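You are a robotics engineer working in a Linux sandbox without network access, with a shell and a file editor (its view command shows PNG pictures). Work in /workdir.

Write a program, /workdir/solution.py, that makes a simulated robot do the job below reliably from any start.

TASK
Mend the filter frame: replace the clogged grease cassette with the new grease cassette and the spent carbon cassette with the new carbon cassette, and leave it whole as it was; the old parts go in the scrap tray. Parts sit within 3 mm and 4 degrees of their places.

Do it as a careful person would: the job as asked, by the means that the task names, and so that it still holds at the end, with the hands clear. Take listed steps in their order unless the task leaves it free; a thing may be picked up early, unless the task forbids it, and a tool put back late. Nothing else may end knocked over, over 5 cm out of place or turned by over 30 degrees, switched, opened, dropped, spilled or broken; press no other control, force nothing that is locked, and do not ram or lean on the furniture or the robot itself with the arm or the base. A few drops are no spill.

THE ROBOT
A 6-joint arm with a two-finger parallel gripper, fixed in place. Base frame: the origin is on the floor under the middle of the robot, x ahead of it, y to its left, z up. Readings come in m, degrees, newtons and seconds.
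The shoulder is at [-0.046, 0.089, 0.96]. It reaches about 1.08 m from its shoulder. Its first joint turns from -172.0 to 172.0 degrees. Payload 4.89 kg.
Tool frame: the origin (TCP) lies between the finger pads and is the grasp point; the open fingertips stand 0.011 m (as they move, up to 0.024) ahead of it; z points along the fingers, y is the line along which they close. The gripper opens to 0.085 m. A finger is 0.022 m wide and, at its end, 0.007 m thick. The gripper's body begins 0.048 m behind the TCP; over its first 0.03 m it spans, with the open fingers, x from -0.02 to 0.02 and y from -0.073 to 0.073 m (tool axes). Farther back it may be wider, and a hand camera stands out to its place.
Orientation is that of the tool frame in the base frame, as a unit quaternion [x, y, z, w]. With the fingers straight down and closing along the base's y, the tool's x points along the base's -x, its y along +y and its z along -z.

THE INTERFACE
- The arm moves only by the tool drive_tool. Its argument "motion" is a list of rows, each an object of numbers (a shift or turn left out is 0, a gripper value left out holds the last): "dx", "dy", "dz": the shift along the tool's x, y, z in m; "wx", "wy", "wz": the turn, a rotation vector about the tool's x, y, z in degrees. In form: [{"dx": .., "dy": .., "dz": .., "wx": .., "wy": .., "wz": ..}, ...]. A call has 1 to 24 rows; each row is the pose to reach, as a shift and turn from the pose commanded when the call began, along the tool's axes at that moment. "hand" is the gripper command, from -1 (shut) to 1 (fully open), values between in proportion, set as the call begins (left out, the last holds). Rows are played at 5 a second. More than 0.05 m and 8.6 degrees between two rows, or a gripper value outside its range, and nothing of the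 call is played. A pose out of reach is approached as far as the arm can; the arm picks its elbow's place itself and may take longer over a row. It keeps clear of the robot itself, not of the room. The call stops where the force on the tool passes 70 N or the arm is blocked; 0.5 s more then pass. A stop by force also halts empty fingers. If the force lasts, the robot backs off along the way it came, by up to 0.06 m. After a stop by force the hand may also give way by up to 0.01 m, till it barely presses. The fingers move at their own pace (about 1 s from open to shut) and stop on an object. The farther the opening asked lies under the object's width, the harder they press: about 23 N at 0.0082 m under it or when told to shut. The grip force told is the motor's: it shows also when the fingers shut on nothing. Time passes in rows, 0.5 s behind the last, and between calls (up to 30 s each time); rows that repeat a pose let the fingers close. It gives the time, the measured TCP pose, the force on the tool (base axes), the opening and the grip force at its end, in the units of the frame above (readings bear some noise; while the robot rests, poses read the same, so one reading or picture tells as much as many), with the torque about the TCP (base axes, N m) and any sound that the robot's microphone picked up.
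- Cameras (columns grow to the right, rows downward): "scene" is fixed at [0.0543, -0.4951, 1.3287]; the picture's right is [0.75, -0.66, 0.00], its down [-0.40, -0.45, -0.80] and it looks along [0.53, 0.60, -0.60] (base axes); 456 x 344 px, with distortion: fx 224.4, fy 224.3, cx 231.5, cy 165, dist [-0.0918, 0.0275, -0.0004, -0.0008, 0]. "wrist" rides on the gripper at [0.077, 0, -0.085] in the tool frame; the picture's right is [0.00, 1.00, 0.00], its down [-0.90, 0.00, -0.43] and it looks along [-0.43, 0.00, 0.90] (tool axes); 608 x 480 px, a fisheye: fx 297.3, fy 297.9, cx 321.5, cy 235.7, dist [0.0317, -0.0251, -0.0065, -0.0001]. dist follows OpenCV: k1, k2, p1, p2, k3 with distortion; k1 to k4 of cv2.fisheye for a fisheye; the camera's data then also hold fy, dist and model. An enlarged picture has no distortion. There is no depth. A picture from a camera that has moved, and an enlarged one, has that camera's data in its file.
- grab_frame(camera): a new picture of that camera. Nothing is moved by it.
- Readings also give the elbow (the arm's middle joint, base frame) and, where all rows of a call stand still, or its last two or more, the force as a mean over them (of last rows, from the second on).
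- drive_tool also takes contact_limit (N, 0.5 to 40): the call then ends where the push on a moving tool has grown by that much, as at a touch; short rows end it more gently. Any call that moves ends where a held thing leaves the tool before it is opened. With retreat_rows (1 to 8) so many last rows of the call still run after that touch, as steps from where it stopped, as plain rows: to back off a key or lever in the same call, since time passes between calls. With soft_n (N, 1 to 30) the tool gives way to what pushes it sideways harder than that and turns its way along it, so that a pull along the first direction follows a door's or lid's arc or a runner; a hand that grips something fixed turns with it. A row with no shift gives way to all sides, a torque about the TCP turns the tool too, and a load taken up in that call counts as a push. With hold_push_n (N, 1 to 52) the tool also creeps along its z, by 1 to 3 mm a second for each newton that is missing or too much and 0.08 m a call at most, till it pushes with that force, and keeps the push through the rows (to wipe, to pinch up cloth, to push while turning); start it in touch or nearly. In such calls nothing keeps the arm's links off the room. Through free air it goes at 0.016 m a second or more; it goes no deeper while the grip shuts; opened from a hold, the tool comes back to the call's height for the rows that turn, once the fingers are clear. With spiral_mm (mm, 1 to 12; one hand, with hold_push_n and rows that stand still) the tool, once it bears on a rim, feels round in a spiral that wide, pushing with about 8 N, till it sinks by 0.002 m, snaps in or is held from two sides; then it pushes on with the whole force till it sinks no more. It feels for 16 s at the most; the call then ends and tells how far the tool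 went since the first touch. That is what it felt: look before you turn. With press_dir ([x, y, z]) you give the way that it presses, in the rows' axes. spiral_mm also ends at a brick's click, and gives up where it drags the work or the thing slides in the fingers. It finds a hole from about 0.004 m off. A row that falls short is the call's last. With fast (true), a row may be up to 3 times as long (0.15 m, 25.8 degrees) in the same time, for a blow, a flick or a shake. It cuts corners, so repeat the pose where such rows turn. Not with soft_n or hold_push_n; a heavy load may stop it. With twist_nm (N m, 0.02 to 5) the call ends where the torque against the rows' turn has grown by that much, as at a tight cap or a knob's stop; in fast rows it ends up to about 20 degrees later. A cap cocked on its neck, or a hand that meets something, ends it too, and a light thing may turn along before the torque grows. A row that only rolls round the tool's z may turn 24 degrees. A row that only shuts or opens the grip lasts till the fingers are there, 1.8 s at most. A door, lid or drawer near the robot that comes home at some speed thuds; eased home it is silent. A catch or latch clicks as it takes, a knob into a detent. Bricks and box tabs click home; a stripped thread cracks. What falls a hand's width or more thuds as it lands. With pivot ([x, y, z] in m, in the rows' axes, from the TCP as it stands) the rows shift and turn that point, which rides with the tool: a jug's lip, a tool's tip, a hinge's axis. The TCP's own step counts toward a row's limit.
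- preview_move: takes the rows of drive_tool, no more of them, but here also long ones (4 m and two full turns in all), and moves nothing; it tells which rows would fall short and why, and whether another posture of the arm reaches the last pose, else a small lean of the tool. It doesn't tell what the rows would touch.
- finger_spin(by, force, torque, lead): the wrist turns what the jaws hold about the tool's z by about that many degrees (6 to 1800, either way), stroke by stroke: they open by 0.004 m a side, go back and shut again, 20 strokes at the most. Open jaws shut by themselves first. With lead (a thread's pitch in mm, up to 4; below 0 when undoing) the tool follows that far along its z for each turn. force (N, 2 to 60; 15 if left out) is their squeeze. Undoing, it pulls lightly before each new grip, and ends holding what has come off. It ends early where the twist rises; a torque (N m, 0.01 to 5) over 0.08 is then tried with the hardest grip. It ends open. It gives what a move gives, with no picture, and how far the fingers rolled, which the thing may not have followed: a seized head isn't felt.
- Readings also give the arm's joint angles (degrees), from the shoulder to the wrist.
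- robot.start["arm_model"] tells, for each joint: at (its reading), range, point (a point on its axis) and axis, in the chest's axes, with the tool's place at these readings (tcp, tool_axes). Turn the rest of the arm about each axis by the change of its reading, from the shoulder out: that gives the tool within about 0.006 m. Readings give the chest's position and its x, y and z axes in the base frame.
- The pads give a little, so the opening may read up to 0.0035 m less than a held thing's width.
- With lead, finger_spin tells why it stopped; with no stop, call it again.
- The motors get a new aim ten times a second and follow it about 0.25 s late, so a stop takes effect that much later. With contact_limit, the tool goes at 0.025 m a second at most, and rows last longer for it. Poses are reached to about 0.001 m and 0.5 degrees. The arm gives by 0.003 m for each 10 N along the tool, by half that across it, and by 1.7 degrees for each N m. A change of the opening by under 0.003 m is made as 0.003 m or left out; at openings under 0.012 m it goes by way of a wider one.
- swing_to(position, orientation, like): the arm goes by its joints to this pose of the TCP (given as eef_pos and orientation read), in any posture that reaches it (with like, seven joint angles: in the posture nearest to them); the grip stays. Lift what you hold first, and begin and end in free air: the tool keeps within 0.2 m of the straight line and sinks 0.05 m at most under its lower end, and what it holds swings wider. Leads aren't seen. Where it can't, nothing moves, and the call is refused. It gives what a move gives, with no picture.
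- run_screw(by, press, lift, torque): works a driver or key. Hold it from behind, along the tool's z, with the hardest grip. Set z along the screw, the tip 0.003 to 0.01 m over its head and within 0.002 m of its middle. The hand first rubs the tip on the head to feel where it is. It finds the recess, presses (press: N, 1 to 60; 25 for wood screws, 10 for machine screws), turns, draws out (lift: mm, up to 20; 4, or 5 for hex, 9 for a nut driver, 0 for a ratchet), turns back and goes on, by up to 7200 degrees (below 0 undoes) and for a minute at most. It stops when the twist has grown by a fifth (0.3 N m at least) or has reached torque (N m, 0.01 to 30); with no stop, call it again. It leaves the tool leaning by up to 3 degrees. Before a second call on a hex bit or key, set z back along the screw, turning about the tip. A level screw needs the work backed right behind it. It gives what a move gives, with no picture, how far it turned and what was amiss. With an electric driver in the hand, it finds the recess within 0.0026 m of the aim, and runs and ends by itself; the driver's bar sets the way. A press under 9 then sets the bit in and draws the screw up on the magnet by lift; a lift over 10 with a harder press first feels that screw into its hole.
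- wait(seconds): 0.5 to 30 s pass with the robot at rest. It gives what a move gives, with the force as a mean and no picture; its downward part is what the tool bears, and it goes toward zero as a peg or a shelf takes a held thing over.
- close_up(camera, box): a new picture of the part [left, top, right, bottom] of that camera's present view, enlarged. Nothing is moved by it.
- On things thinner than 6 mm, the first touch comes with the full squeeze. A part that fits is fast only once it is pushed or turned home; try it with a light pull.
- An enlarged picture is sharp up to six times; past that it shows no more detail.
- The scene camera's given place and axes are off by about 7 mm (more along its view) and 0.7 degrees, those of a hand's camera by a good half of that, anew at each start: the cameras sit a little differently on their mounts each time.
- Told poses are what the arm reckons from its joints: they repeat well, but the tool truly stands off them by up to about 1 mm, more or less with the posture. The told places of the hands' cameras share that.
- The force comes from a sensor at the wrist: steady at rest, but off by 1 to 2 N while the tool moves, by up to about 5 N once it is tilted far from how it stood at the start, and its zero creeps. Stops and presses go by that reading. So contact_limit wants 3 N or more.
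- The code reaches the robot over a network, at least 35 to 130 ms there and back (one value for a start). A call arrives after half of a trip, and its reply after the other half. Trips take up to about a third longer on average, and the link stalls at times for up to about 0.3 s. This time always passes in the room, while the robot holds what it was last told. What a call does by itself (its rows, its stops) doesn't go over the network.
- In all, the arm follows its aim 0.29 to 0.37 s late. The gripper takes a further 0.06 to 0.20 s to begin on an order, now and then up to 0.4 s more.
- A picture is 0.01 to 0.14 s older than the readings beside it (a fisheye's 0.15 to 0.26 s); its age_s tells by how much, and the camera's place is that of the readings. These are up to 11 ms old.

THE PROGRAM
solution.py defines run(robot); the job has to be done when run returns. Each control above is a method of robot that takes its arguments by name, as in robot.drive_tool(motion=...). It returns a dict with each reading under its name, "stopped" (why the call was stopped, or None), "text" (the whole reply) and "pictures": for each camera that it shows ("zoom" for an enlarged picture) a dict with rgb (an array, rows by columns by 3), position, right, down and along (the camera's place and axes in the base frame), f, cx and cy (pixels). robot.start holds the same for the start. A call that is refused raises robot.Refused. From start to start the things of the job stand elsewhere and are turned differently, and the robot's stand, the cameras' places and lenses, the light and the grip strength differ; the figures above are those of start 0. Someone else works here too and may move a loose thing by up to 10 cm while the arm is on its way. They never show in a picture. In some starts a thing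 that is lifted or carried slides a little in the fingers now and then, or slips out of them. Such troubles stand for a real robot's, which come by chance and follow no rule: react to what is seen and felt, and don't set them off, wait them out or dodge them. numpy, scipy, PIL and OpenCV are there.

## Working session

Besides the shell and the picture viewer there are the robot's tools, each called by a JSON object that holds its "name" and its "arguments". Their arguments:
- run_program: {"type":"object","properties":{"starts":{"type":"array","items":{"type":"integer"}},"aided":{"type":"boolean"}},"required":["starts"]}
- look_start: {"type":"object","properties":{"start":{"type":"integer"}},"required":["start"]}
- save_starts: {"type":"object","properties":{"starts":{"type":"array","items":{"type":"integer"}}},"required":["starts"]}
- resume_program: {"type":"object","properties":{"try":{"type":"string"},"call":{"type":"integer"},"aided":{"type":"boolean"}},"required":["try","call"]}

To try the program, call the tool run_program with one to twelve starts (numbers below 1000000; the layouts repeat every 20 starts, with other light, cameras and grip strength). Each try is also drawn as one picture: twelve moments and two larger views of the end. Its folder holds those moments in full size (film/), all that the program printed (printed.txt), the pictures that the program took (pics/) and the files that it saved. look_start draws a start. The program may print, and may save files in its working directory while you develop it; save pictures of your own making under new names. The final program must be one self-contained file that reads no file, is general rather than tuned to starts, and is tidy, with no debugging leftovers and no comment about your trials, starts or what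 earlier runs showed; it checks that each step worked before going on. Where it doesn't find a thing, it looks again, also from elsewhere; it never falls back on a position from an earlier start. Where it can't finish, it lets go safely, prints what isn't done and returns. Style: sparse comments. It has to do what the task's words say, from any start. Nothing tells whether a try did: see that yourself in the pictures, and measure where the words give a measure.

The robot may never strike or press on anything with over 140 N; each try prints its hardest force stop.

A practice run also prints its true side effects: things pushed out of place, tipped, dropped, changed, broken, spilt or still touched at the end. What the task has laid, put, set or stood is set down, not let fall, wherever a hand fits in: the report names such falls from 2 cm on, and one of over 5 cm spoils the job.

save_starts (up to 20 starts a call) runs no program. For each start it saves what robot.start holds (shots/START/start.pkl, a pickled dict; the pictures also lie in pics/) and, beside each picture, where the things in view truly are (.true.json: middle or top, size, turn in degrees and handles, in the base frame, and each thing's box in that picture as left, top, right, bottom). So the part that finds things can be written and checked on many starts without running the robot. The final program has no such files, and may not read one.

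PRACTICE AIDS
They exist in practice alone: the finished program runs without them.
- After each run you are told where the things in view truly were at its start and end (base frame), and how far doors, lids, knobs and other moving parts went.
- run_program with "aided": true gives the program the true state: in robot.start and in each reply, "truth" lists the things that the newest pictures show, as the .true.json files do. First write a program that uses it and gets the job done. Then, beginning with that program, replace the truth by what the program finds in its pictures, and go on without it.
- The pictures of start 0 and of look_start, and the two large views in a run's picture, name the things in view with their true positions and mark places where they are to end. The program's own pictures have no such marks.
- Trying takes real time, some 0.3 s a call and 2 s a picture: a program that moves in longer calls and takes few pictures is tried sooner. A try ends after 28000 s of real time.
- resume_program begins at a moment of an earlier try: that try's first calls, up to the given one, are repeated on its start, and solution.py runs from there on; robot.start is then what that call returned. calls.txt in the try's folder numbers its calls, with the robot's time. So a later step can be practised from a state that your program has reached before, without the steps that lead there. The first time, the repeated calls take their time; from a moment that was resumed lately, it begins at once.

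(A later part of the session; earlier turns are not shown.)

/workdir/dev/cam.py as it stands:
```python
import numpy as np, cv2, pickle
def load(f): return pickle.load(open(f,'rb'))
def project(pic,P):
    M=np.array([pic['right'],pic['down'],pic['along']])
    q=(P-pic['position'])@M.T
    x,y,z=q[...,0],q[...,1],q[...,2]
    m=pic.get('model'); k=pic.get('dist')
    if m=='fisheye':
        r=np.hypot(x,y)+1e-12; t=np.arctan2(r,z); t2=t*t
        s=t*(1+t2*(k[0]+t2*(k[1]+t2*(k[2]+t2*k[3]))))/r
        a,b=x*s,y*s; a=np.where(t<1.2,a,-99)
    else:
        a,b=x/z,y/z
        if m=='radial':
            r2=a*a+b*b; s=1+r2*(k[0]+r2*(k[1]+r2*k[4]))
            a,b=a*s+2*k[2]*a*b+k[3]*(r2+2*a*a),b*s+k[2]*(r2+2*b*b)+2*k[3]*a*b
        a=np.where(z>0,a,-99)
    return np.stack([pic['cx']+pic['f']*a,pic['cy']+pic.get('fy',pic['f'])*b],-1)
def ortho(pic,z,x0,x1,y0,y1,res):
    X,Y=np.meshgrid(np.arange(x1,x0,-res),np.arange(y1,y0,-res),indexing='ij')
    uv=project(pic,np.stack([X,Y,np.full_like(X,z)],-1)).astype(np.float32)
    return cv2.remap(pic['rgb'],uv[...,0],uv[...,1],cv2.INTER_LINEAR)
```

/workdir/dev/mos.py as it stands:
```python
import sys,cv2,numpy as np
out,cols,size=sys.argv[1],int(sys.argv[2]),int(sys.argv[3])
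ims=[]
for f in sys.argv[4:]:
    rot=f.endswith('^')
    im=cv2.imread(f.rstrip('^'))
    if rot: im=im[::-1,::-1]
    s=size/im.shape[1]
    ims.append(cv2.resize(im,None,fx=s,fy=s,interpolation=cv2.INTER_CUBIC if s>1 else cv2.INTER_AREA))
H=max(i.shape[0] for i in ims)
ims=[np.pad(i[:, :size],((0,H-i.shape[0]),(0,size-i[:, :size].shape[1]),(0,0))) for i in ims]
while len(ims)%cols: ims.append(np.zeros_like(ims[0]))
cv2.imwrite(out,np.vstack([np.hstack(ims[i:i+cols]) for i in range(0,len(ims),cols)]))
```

```bash
cd /workdir; R=runs/006_start17; grep -v ' at t\|^\[' $R/printed.txt | sed 's/cmd \[[^]]*\]//' | grep -v 'filter frame \[0.624, 0.247, 0.792\] -90.0' | cut -c1-200
```

```text
retainer_a grip t 23.9 [0.6078 0.312  0.8184]  F [-2.6 -0.1  0.7] T [0.04, 0.06, 0.0] w 0.012 25.5 None 
retainer_a lift t 26.0 [0.6084 0.3121 0.848 ]  F [-0.1  0.3 -0.9] T [-0.04, 0.0, 0.0] w 0.012 25.5 None {'heard': 'pop'}
     wire retainer [0.609, 0.312, 0.824] -90.0 0 [0.803, 0.845]
     wire retainer [0.608, 0.182, 0.795] -90.0 0 [0.773, 0.816]
retainer_ap over t 34.9 [ 0.4208 -0.3601  0.8146]  F [0.3 0.6 0.1] T [-0.07, 0.07, 0.03] w 0.0115 26.1 None 
     wire retainer [0.421, -0.361, 0.791] -90.0 0 [0.769, 0.812]
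     wire retainer [0.608, 0.182, 0.795] -90.0 0 [0.773, 0.816]
retainer_ap down t 38.0 [ 0.4205 -0.3603  0.7848]  F [-0.2  0.2  1.2] T [-0.03, 0.05, 0.0] w 0.0115 25.5 stopped in row 13: the force on the tool changed by as much as was asked; the commanded pose no
retainer_ap still t 39.3 [ 0.4205 -0.3603  0.7848]  F [-0.1  0.4  0.5] T [-0.05, 0.04, 0.01] w 0.0115 25.8 None 
     wire retainer [0.421, -0.361, 0.761] -90.0 0 [0.739, 0.782]
     wire retainer [0.608, 0.182, 0.795] -90.0 0 [0.773, 0.816]
retainer_b grip t 66.3 [0.6075 0.1829 0.817 ]  F [1.  0.1 0.3] T [-0.02, 0.04, 0.01] w 0.0115 25.7 None 
retainer_b lift t 68.5 [0.6073 0.1831 0.8472]  F [ 0.  -0.4 -0.9] T [0.07, 0.01, 0.02] w 0.0115 25.7 None {'heard': 'pop'}
     wire retainer [0.421, -0.361, 0.761] -90.0 0 [0.739, 0.782]
     wire retainer [0.607, 0.182, 0.825] -90.0 0 [0.804, 0.846]
retainer_bp over t 75.6 [ 0.4204 -0.4795  0.8148]  F [ 0.1 -0.3  0. ] T [0.05, 0.02, 0.02] w 0.012 25.5 None 
     wire retainer [0.421, -0.361, 0.761] -90.0 0 [0.739, 0.782]
     wire retainer [0.421, -0.481, 0.787] -90.0 1 [0.766, 0.809]
retainer_bp down t 78.5 [ 0.4208 -0.48    0.7885]  F [-0.2  0.   0.5] T [-0.02, -0.04, 0.0] w 0.012 25.8 stopped in row 12: the force on the tool changed by as much as was asked; the commanded pose no
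retainer_bp still t 79.8 [ 0.4208 -0.48    0.7885]  F [0.3 0.  0.4] T [-0.03, 0.02, -0.01] w 0.012 25.0 None 
     wire retainer [0.421, -0.361, 0.761] -90.0 0 [0.739, 0.782]
     wire retainer [0.421, -0.481, 0.761] -90.0 0 [0.739, 0.782]
grid_a grip t 106.8 [0.6163 0.3126 0.7989]  F [-0.2  0.5 -0.1] T [-0.03, -0.04, 0.04] w 0.0101 25.3 None 
grid_a lift t 109.0 [0.6157 0.3126 0.8287]  F [ 0.4 -0.2 -0.9] T [0.04, 0.03, -0.01] w 0.0101 25.9 None 
     backing grid [0.618, 0.313, 0.809] -90.0 0 [0.799, 0.82]
     backing grid [0.618, 0.182, 0.779] -90.0 0 [0.769, 0.79]
grid_ap over t 113.7 [0.8183 0.3217 0.8121]  F [ 0.1  0.  -0.6] T [0.0, 0.01, 0.0] w 0.0101 25.6 None 
     backing grid [0.82, 0.322, 0.793] -90.0 0 [0.782, 0.804]
     backing grid [0.618, 0.182, 0.779] -90.0 0 [0.769, 0.79]
grid_ap down t 116.9 [0.8181 0.321  0.7817]  F [0.2 0.2 0.5] T [0.0, -0.02, -0.01] w 0.0101 25.6 stopped in row 13: the force on the tool changed by as much as was asked; the commanded pose now lies o
grid_ap still t 118.2 [0.8181 0.321  0.7817]  F [0.4 0.3 0. ] T [-0.04, 0.07, -0.02] w 0.0101 25.6 None 
     backing grid [0.82, 0.321, 0.762] -90.0 0 [0.752, 0.773]
     backing grid [0.618, 0.182, 0.779] -90.0 0 [0.769, 0.79]
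grid_b grip t 126.4 [0.6184 0.1819 0.7992]  F [ 0.5 -0.1  0.9] T [0.02, 0.06, 0.03] w 0.0101 25.8 None 
grid_b lift t 128.6 [0.618  0.1819 0.8285]  F [ 0.3  0.1 -0.8] T [0.0, 0.05, -0.01] w 0.0101 25.9 None 
     backing grid [0.82, 0.321, 0.762] -90.0 0 [0.752, 0.773]
     backing grid [0.617, 0.182, 0.809] -90.0 0 [0.799, 0.82]
grid_bp over t 137.2 [ 0.4221 -0.6207  0.7998]  F [ 0.4  0.1 -0.4] T [-0.03, 0.07, 0.0] w 0.0101 26.0 None 
     backing grid [0.82, 0.321, 0.762] -90.0 0 [0.752, 0.773]
     backing grid [0.421, -0.621, 0.771] -90.0 1 [0.76, 0.782]
grid_bp down t 139.8 [ 0.4225 -0.6209  0.7795]  F [-0.3  0.3  0.9] T [0.01, -0.02, 0.01] w 0.0101 25.6 stopped in row 10: the force on the tool changed by as much as was asked; the commanded pose now 
grid_bp still t 141.1 [ 0.4224 -0.6208  0.7798]  F [-0.1 -0.1  1. ] T [0.09, 0.1, 0.02] w 0.0101 25.4 None 
     backing grid [0.82, 0.321, 0.762] -90.0 0 [0.752, 0.773]
     backing grid [0.421, -0.621, 0.75] -90.0 0 [0.74, 0.761]
carbon_o grip t 186.1 [0.6134 0.2482 0.7979]  F [ 0.3 -1.3  0.7] T [-0.05, 0.05, -0.04] w 0.0101 25.3 None 
carbon_o lift t 188.2 [0.6132 0.2481 0.8273]  F [ 0.4 -0.3 -1.3] T [0.03, 0.07, 0.0] w 0.0101 26.1 None 
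     new carbon cassette [0.823, -0.121, 0.767] 8.0 0 [0.752, 0.783]
     spent carbon cassette [0.618, 0.248, 0.806] -90.0 0 [0.79, 0.822]
carbon_op over t 193.7 [0.7795 0.5465 0.8227]  F [-0.1  0.2 -1.2] T [-0.05, -0.02, -0.02] w 0.0101 25.1 None 
     new carbon cassette [0.823, -0.121, 0.767] 8.0 0 [0.752, 0.783]
     spent carbon cassette [0.784, 0.546, 0.796] -90.0 1 [0.779, 0.814]
carbon_op down t 196.6 [0.7801 0.5466 0.7981]  F [ 0.3  0.  -0.6] T [0.0, -0.01, 0.05] w 0.0101 25.6 stopped in row 12: the force on the tool changed by as much as was asked; the commanded pose now li
carbon_op still t 197.9 [0.7795 0.546  0.7982]  F [ 0.3  0.2 -1.1] T [-0.05, 0.02, 0.02] w 0.0101 26.4 None 
     new carbon cassette [0.823, -0.121, 0.767] 8.0 0 [0.752, 0.783]
     spent carbon cassette [0.784, 0.546, 0.771] -90.0 0 [0.756, 0.787]
grease_o grip t 223.9 [0.537  0.2468 0.7989]  F [ 0.9 -0.3  0.2] T [0.06, 0.14, -0.01] w 0.012 25.7 None 
grease_o lift t 226.2 [0.5365 0.2466 0.8292]  F [ 0.   0.3 -1.4] T [-0.06, 0.05, -0.02] w 0.012 25.7 None 
     new grease cassette [0.587, -0.066, 0.771] -90.0 0 [0.752, 0.79]
     clogged grease cassette [0.607, 0.247, 0.805] -90.0 0 [0.786, 0.824]
grease_op over t 233.0 [0.534  0.5434 0.8295]  F [ 0.3 -0.1 -0.7] T [0.01, 0.09, 0.02] w 0.012 26.1 None 
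     new grease cassette [0.587, -0.066, 0.771] -90.0 0 [0.752, 0.79]
     clogged grease cassette [0.604, 0.544, 0.799] -90.0 0 [0.78, 0.819]
grease_op down t 235.9 [0.5347 0.5442 0.8048]  F [0.3 0.8 0. ] T [-0.01, -0.01, 0.04] w 0.012 26.1 stopped in row 11: the force on the tool changed by as much as was asked; the commanded pose now lies
grease_op still t 237.2 [0.5346 0.5442 0.8048]  F [0.5 0.1 1. ] T [-0.16, 0.03, 0.01] w 0.012 25.8 None 
     new grease cassette [0.587, -0.066, 0.771] -90.0 0 [0.752, 0.79]
     clogged grease cassette [0.605, 0.545, 0.775] -90.0 0 [0.756, 0.794]
grease_n grip t 280.2 [ 0.5193 -0.066   0.7974]  F [0.7 0.4 0.3] T [-0.13, 0.09, 0.03] w 0.012 25.5 None 
grease_n lift t 282.3 [ 0.5193 -0.0658  0.8282]  F [ 0.4 -0.3 -1.2] T [0.03, 0.07, -0.01] w 0.012 25.7 None 
     new grease cassette [0.589, -0.066, 0.802] -90.0 0 [0.783, 0.821]
     clogged grease cassette [0.605, 0.545, 0.775] -90.0 0 [0.756, 0.794]
grease_np over t 287.6 [0.5394 0.2473 0.8304]  F [-0.1  0.1 -0.3] T [-0.03, 0.02, 0.03] w 0.012 26.1 None 
     new grease cassette [0.61, 0.248, 0.804] -90.0 0 [0.785, 0.823]
     clogged grease cassette [0.605, 0.545, 0.775] -90.0 0 [0.756, 0.794]
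grease_np down t 290.1 [0.5385 0.2467 0.8115]  F [-0.3  0.1  0.7] T [-0.12, -0.17, 0.02] w 0.0124 25.6 stopped in row 9: the force on the tool changed by as much as was asked; the commanded pose now l
grease_np still t 291.4 [0.5387 0.2467 0.8117]  F [-0.4 -0.2  0.3] T [-0.1, -0.16, 0.0] w 0.0124 25.7 None 
     new grease cassette [0.609, 0.247, 0.784] -90.0 6 [0.756, 0.812]
     clogged grease cassette [0.605, 0.545, 0.775] -90.0 0 [0.756, 0.794]
carbon_n grip t 335.3 [ 0.8239 -0.1202  0.7876]  F [-0.5  0.6  3.6] T [-0.1, 0.07, 0.05] w 0.0101 26.1 None 
carbon_n lift t 337.4 [ 0.8237 -0.1204  0.8152]  F [ 0.7 -0.1 -1.9] T [0.0, 0.1, -0.01] w 0.0101 26.0 None 
     new carbon cassette [0.824, -0.121, 0.795] 8.0 0 [0.779, 0.811]
     spent carbon cassette [0.784, 0.546, 0.771] -90.0 0 [0.756, 0.787]
carbon_np over t 345.3 [0.6193 0.2469 0.8279]  F [ 0.5  0.5 -0.8] T [-0.07, 0.07, 0.03] w 0.0101 25.3 None 
     new carbon cassette [0.619, 0.247, 0.807] -90.0 1 [0.791, 0.824]
     spent carbon cassette [0.784, 0.546, 0.771] -90.0 0 [0.756, 0.787]
carbon_np down t 347.2 [0.6189 0.2472 0.8156]  F [ 0.1  0.2 -0.7] T [-0.05, 0.0, 0.01] w 0.0101 26.1 stopped in row 6: the force on the tool changed by as much as was asked; the commanded pose now lie
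carbon_np still t 348.5 [0.6189 0.2472 0.8157]  F [ 0.4  0.1 -0.5] T [-0.03, 0.04, 0.01] w 0.0101 26.1 None 
     new carbon cassette [0.618, 0.248, 0.792] -90.0 2 [0.774, 0.81]
     spent carbon cassette [0.784, 0.546, 0.771] -90.0 0 [0.756, 0.787]
grid_a2 grip t 372.4 [0.8198 0.3195 0.7824]  F [0.7 0.3 0. ] T [-0.08, 0.09, 0.03] w 0.0101 26.2 None 
grid_a2 lift t 374.6 [0.8197 0.3195 0.8127]  F [ 1.1  0.5 -1.1] T [-0.08, 0.14, -0.01] w 0.0101 25.6 None 
     backing grid [0.82, 0.32, 0.793] -90.0 0 [0.782, 0.803]
     backing grid [0.421, -0.621, 0.75] -90.0 0 [0.74, 0.761]
grid_a2p over t 379.3 [0.6175 0.3117 0.8292]  F [ 0.6  0.2 -0.1] T [-0.04, 0.1, 0.04] w 0.0101 25.7 None 
     backing grid [0.618, 0.312, 0.809] -90.0 0 [0.798, 0.82]
     backing grid [0.421, -0.621, 0.75] -90.0 0 [0.74, 0.761]
grid_a2p down t 381.2 [0.6177 0.312  0.817 ]  F [0.3 0.6 0.8] T [-0.1, 0.03, 0.02] w 0.0101 26.0 stopped in row 6: the force on the tool changed by as much as was asked; the commanded pose now lies on
grid_a2p still t 382.5 [0.6178 0.312  0.817 ]  F [0.5 0.8 0. ] T [-0.14, 0.06, 0.01] w 0.0101 25.6 None 
     backing grid [0.617, 0.312, 0.795] -90.0 2 [0.782, 0.808]
     backing grid [0.421, -0.621, 0.75] -90.0 0 [0.74, 0.761]
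grid_b2 grip t 394.8 [ 0.4212 -0.6204  0.7707]  F [0.1 0.5 0.2] T [-0.09, 0.04, 0.02] w 0.0 20.3 None 
grid_b2 lift t 397.0 [ 0.4212 -0.62    0.8009]  F [ 0.5  0.2 -0.5] T [-0.05, 0.09, 0.02] w 0.0 20.3 None 
     backing grid [0.617, 0.312, 0.795] -90.0 2 [0.782, 0.808]
     backing grid [0.38, -0.686, 0.75] -90.0 0 [0.74, 0.761]
grid_b2p over t 405.6 [0.6185 0.182  0.8294]  F [ 0.7  0.1 -0.2] T [-0.02, 0.11, 0.02] w 0.0 20.2 None 
     backing grid [0.617, 0.312, 0.795] -90.0 2 [0.782, 0.808]
     backing grid [0.38, -0.686, 0.75] -90.0 0 [0.74, 0.761]
grid_b2p down t 408.2 [0.6187 0.182  0.8075]  F [0.7 0.5 0.6] T [-0.07, 0.05, 0.02] w 0.0 15.8 stopped in row 10: the force on the tool changed by as much as was asked; the commanded pose now lies on 
grid_b2p still t 409.5 [0.6187 0.182  0.8075]  F [0.6 0.3 0.3] T [-0.06, 0.08, 0.02] w 0.0 20.0 None 
     backing grid [0.618, 0.312, 0.795] -90.0 2 [0.782, 0.808]
     backing grid [0.38, -0.686, 0.75] -90.0 0 [0.74, 0.761]
retainer_a2 grip t 419.7 [ 0.4174 -0.3593  0.7858]  F [0.3 0.3 0.3] T [-0.07, 0.03, 0.0] w 0.012 25.7 None 
retainer_a2 lift t 421.8 [ 0.4171 -0.3589  0.8159]  F [ 0.3  0.1 -0.6] T [-0.01, 0.04, -0.01] w 0.012 25.9 None 
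     wire retainer [0.417, -0.36, 0.791] -90.0 0 [0.769, 0.812]
     wire retainer [0.421, -0.481, 0.761] -90.0 0 [0.739, 0.782]
retainer_a2p over t 429.1 [0.6085 0.3124 0.848 ]  F [ 0.7 -0.1  0.2] T [-0.01, 0.09, 0.02] w 0.012 26.1 None 
     wire retainer [0.609, 0.311, 0.823] -90.0 0 [0.802, 0.844]
     wire retainer [0.421, -0.481, 0.761] -90.0 0 [0.739, 0.782]
retainer_a2p down t 432.3 [0.6096 0.3127 0.8286]  F [-0.9  0.3  3.8] T [0.01, -0.23, -0.01] w 0.0115 25.9 stopped in row 13: the force on the tool changed by as much as was asked; the commanded pose n
retainer_a2p still t 433.5 [0.6086 0.3125 0.8285]  F [0.8 0.1 2.9] T [0.09, -0.21, -0.01] w 0.0115 26.0 None 
     wire retainer [0.62, 0.311, 0.809] -90.0 2 [0.785, 0.833]
     wire retainer [0.421, -0.481, 0.761] -90.0 0 [0.739, 0.782]
retainer_b2 grip t 445.2 [ 0.419  -0.4802  0.7874]  F [0.  0.4 0.4] T [-0.08, -0.01, 0.02] w 0.012 25.5 None 
retainer_b2 lift t 447.4 [ 0.4194 -0.4803  0.8167]  F [ 0.6  0.4 -0.7] T [-0.07, 0.09, -0.01] w 0.012 25.3 None 
     wire retainer [0.62, 0.311, 0.809] -90.0 2 [0.785, 0.833]
     wire retainer [0.42, -0.481, 0.79] -90.0 0 [0.769, 0.812]
retainer_b2p over t 456.3 [0.6068 0.182  0.8474]  F [ 0.4 -0.2 -0.2] T [0.03, 0.04, 0.0] w 0.012 25.9 None 
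     wire retainer [0.62, 0.311, 0.809] -90.0 2 [0.785, 0.833]
     wire retainer [0.607, 0.182, 0.821] -90.0 0 [0.799, 0.843]
retainer_b2p down t 460.0 [0.6073 0.1817 0.8129]  F [-5.6 -0.4 19.6] T [-0.01, -0.21, -0.08] w 0.0124 25.4 None 
retainer_b2p still t 461.3 [0.6075 0.1817 0.8126]  F [-4.9 -0.2 20.2] T [-0.01, -0.2, -0.04] w 0.0128 26.0 None 
     wire retainer [0.62, 0.311, 0.804] -90.0 6 [0.772, 0.835]
     wire retainer [0.609, 0.182, 0.801] -90.0 4 [0.773, 0.83]
```

```bash
cd /workdir; R=runs/006_start17; python3 dev/mos.py pics/m1.png 3 608 $R/empty_0z.png $R/empty_1z.png $R/grea_0z.png $R/carb_0z.png $R/ret_0z.png $R/grid_0z.png $R/ng_1z.png $R/nc_0z.png $R/nc_1z.png;  python3 dev/mos.py pics/m2.png 3 608 $R/grease_np_over.png $R/carbon_np_over.png $R/grid_a2p_over.png $R/grease_o_lift.png $R/carbon_o_lift.png $R/retainer_ap_over.png
```

```text
(no output)
```

View /workdir/pics/m1.png

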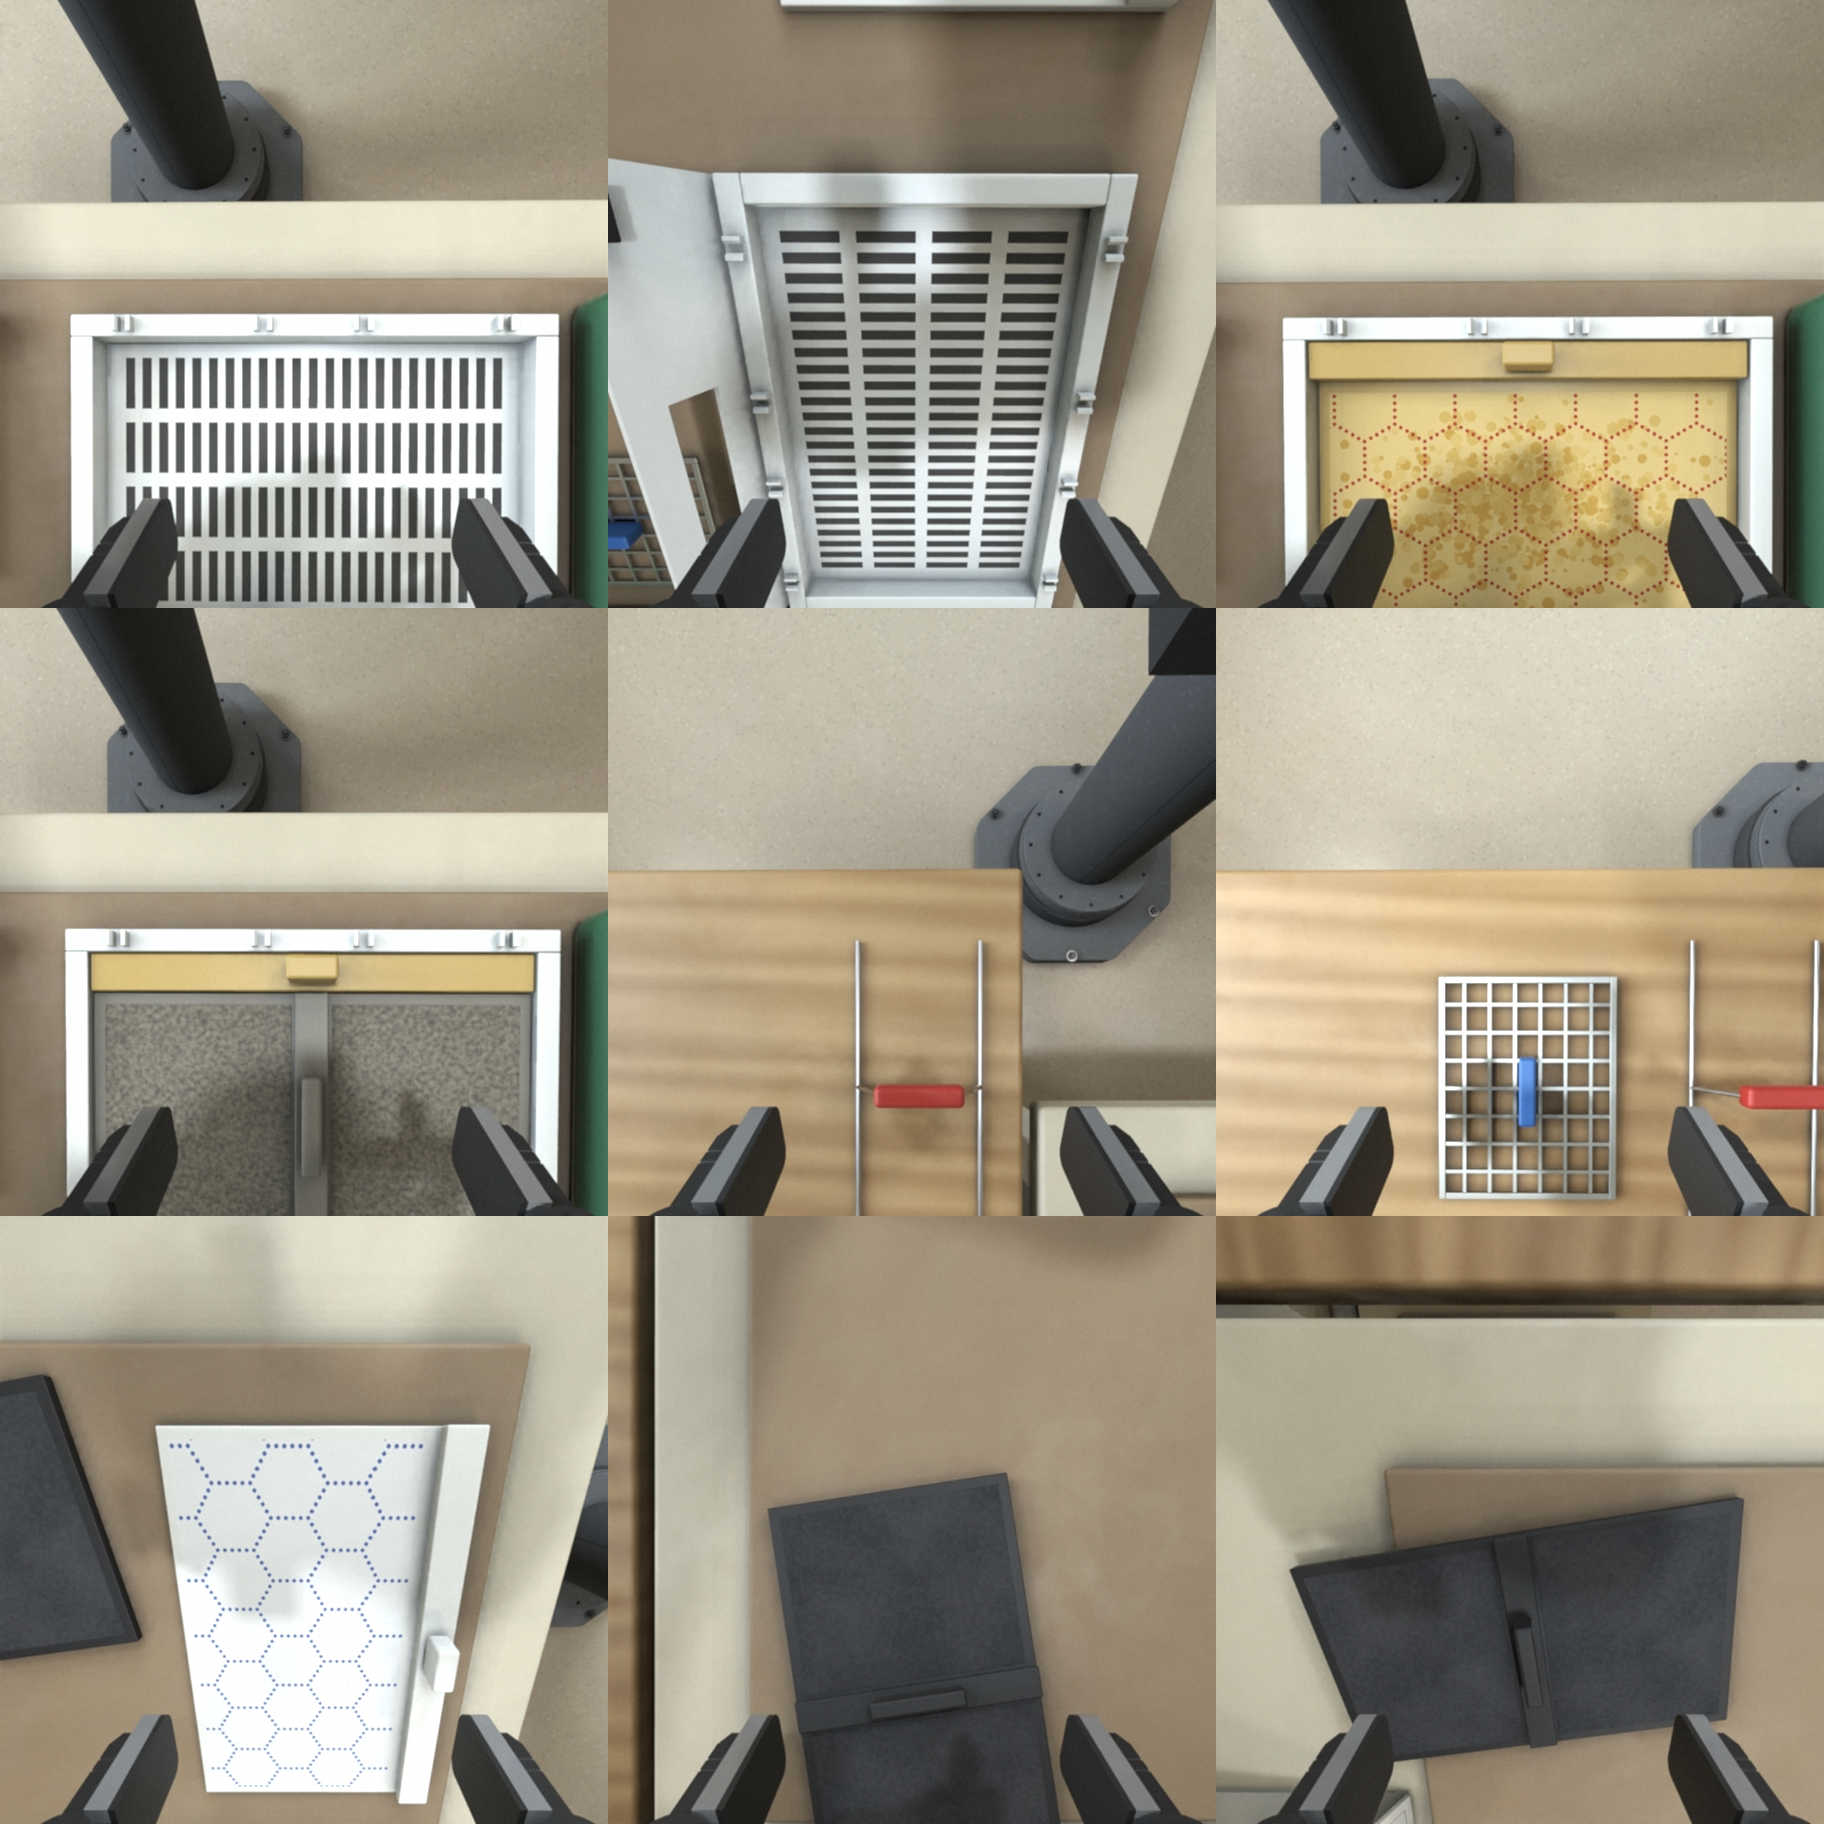

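View /workdir/pics/m2.png

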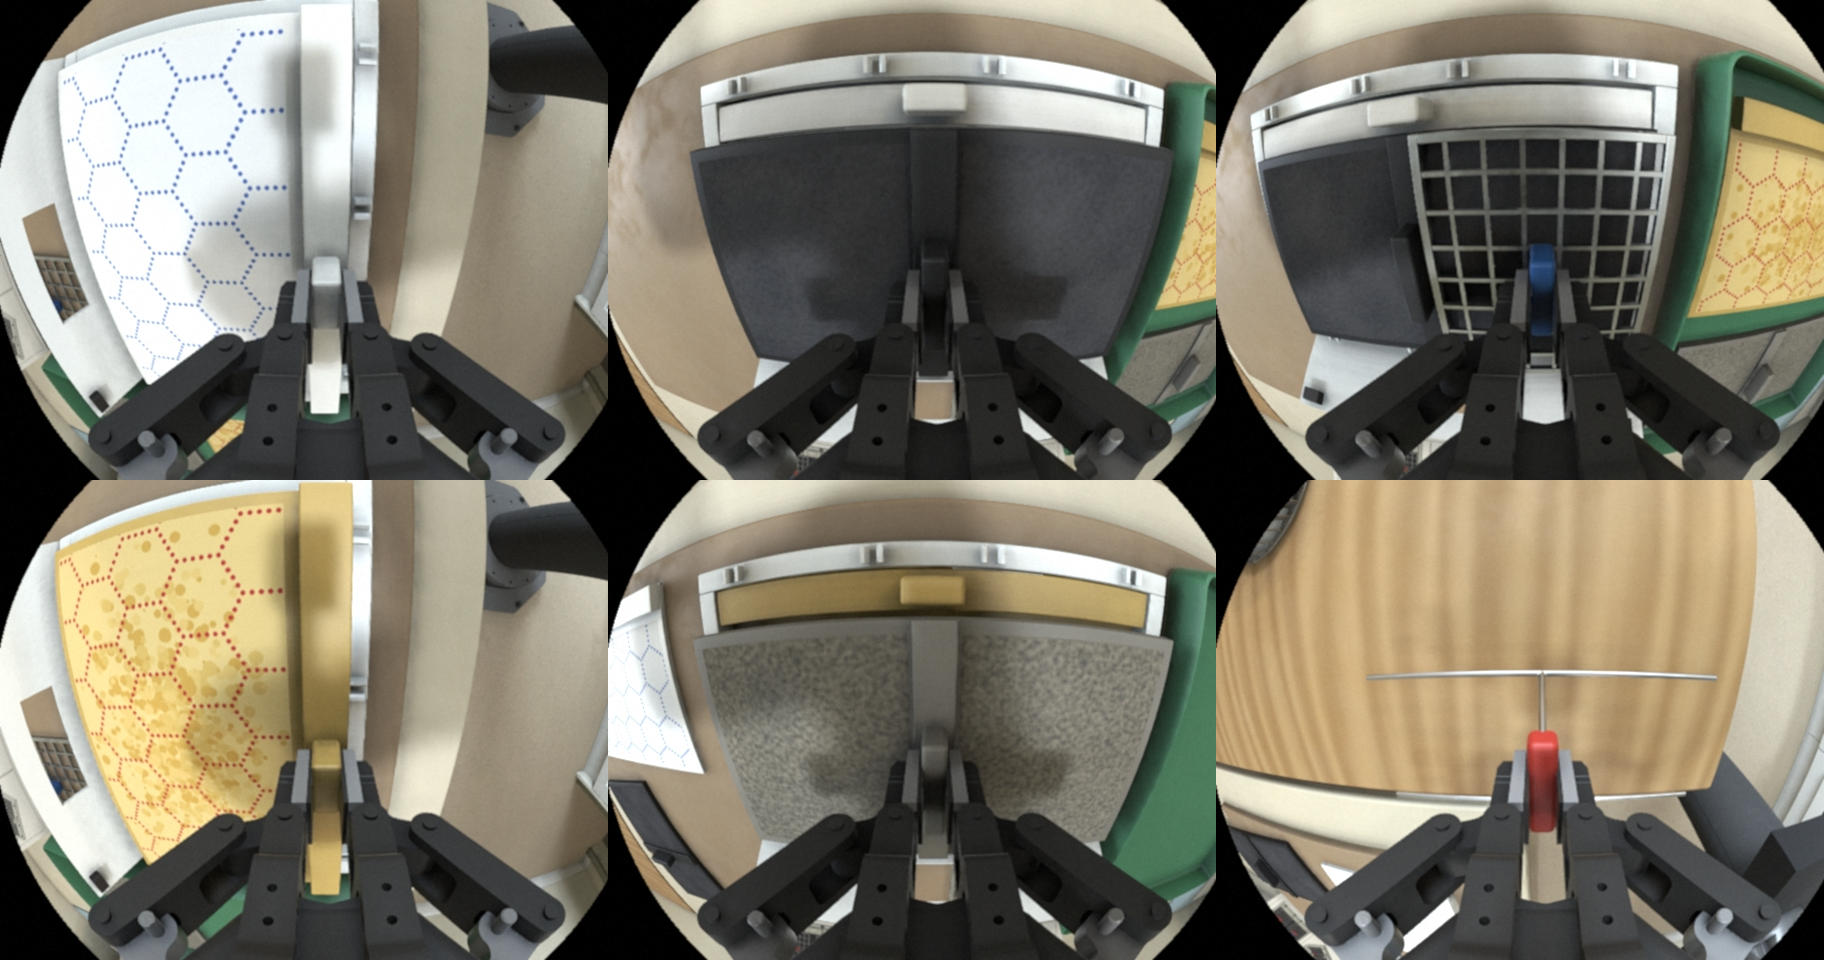

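```bash
cd /workdir; cat >> dev/cam.py <<'E'
def chart(pic,c,z,hu,hv,res=0.00025,yaw=0,step=10):
    U,V=np.meshgrid(np.arange(hu[1],hu[0],-res),np.arange(hv[1],hv[0],-res),indexing='ij')
    cs,sn=np.cos(np.radians(yaw)),np.sin(np.radians(yaw))
    P=np.stack([c[0]+cs*U-sn*V,c[1]+sn*U+cs*V,np.full_like(U,z)],-1)
    uv=project(pic,P).astype(np.float32)
    im=cv2.remap(pic['rgb'],uv[...,0],uv[...,1],cv2.INTER_CUBIC)[:,:,::-1].copy()
    for u in range(-200,200,step):
        r=int(round((hu[1]-u/1000)/res))
        for v in range(-200,200,step):
            q=int(round((hv[1]-v/1000)/res)); cv2.circle(im,(q,r),1,(0,0,255),-1)
            if u==0 or v==0: cv2.putText(im,str(u+v),(q+2,r-2),0,.3,(255,0,0))
    return im
E
python3 - <<'E'
import sys; sys.path.insert(0,'/workdir/dev')
from cam import *
R='/workdir/runs/006_start17/'
a=chart(load(R+'empty_0z.pkl')['pic'],(.608,.247),0.773,(-.1,.06),(-.14,.14),0.0003)
b=chart(load(R+'empty_0z.pkl')['pic'],(.608,.247),0.756,(-.1,.06),(-.14,.14),0.0003)
c=chart(load(R+'grids_0z.pkl')['pic'],(.608,.247),0.772,(-.1,.06),(-.14,.14),0.0003)
d=chart(load(R+'full_0z.pkl')['pic'],(.608,.247),0.775,(-.1,.06),(-.14,.14),0.0003)
cv2.imwrite('/workdir/pics/m1.png',np.vstack([np.hstack([a,b]),np.hstack([c,d])]))
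im=cv2.imread('/workdir/runs/004_start17/v1z.png')
im2=cv2.imread('/workdir/runs/006_start17/empty_3z.png'); 
cv2.imwrite('/workdir/pics/m2.png',np.hstack([cv2.resize(im[180:280,130:230],None,fx=6,fy=6,interpolation=cv2.INTER_CUBIC),im2[:600]]))
E
```

```text
(no output)
```

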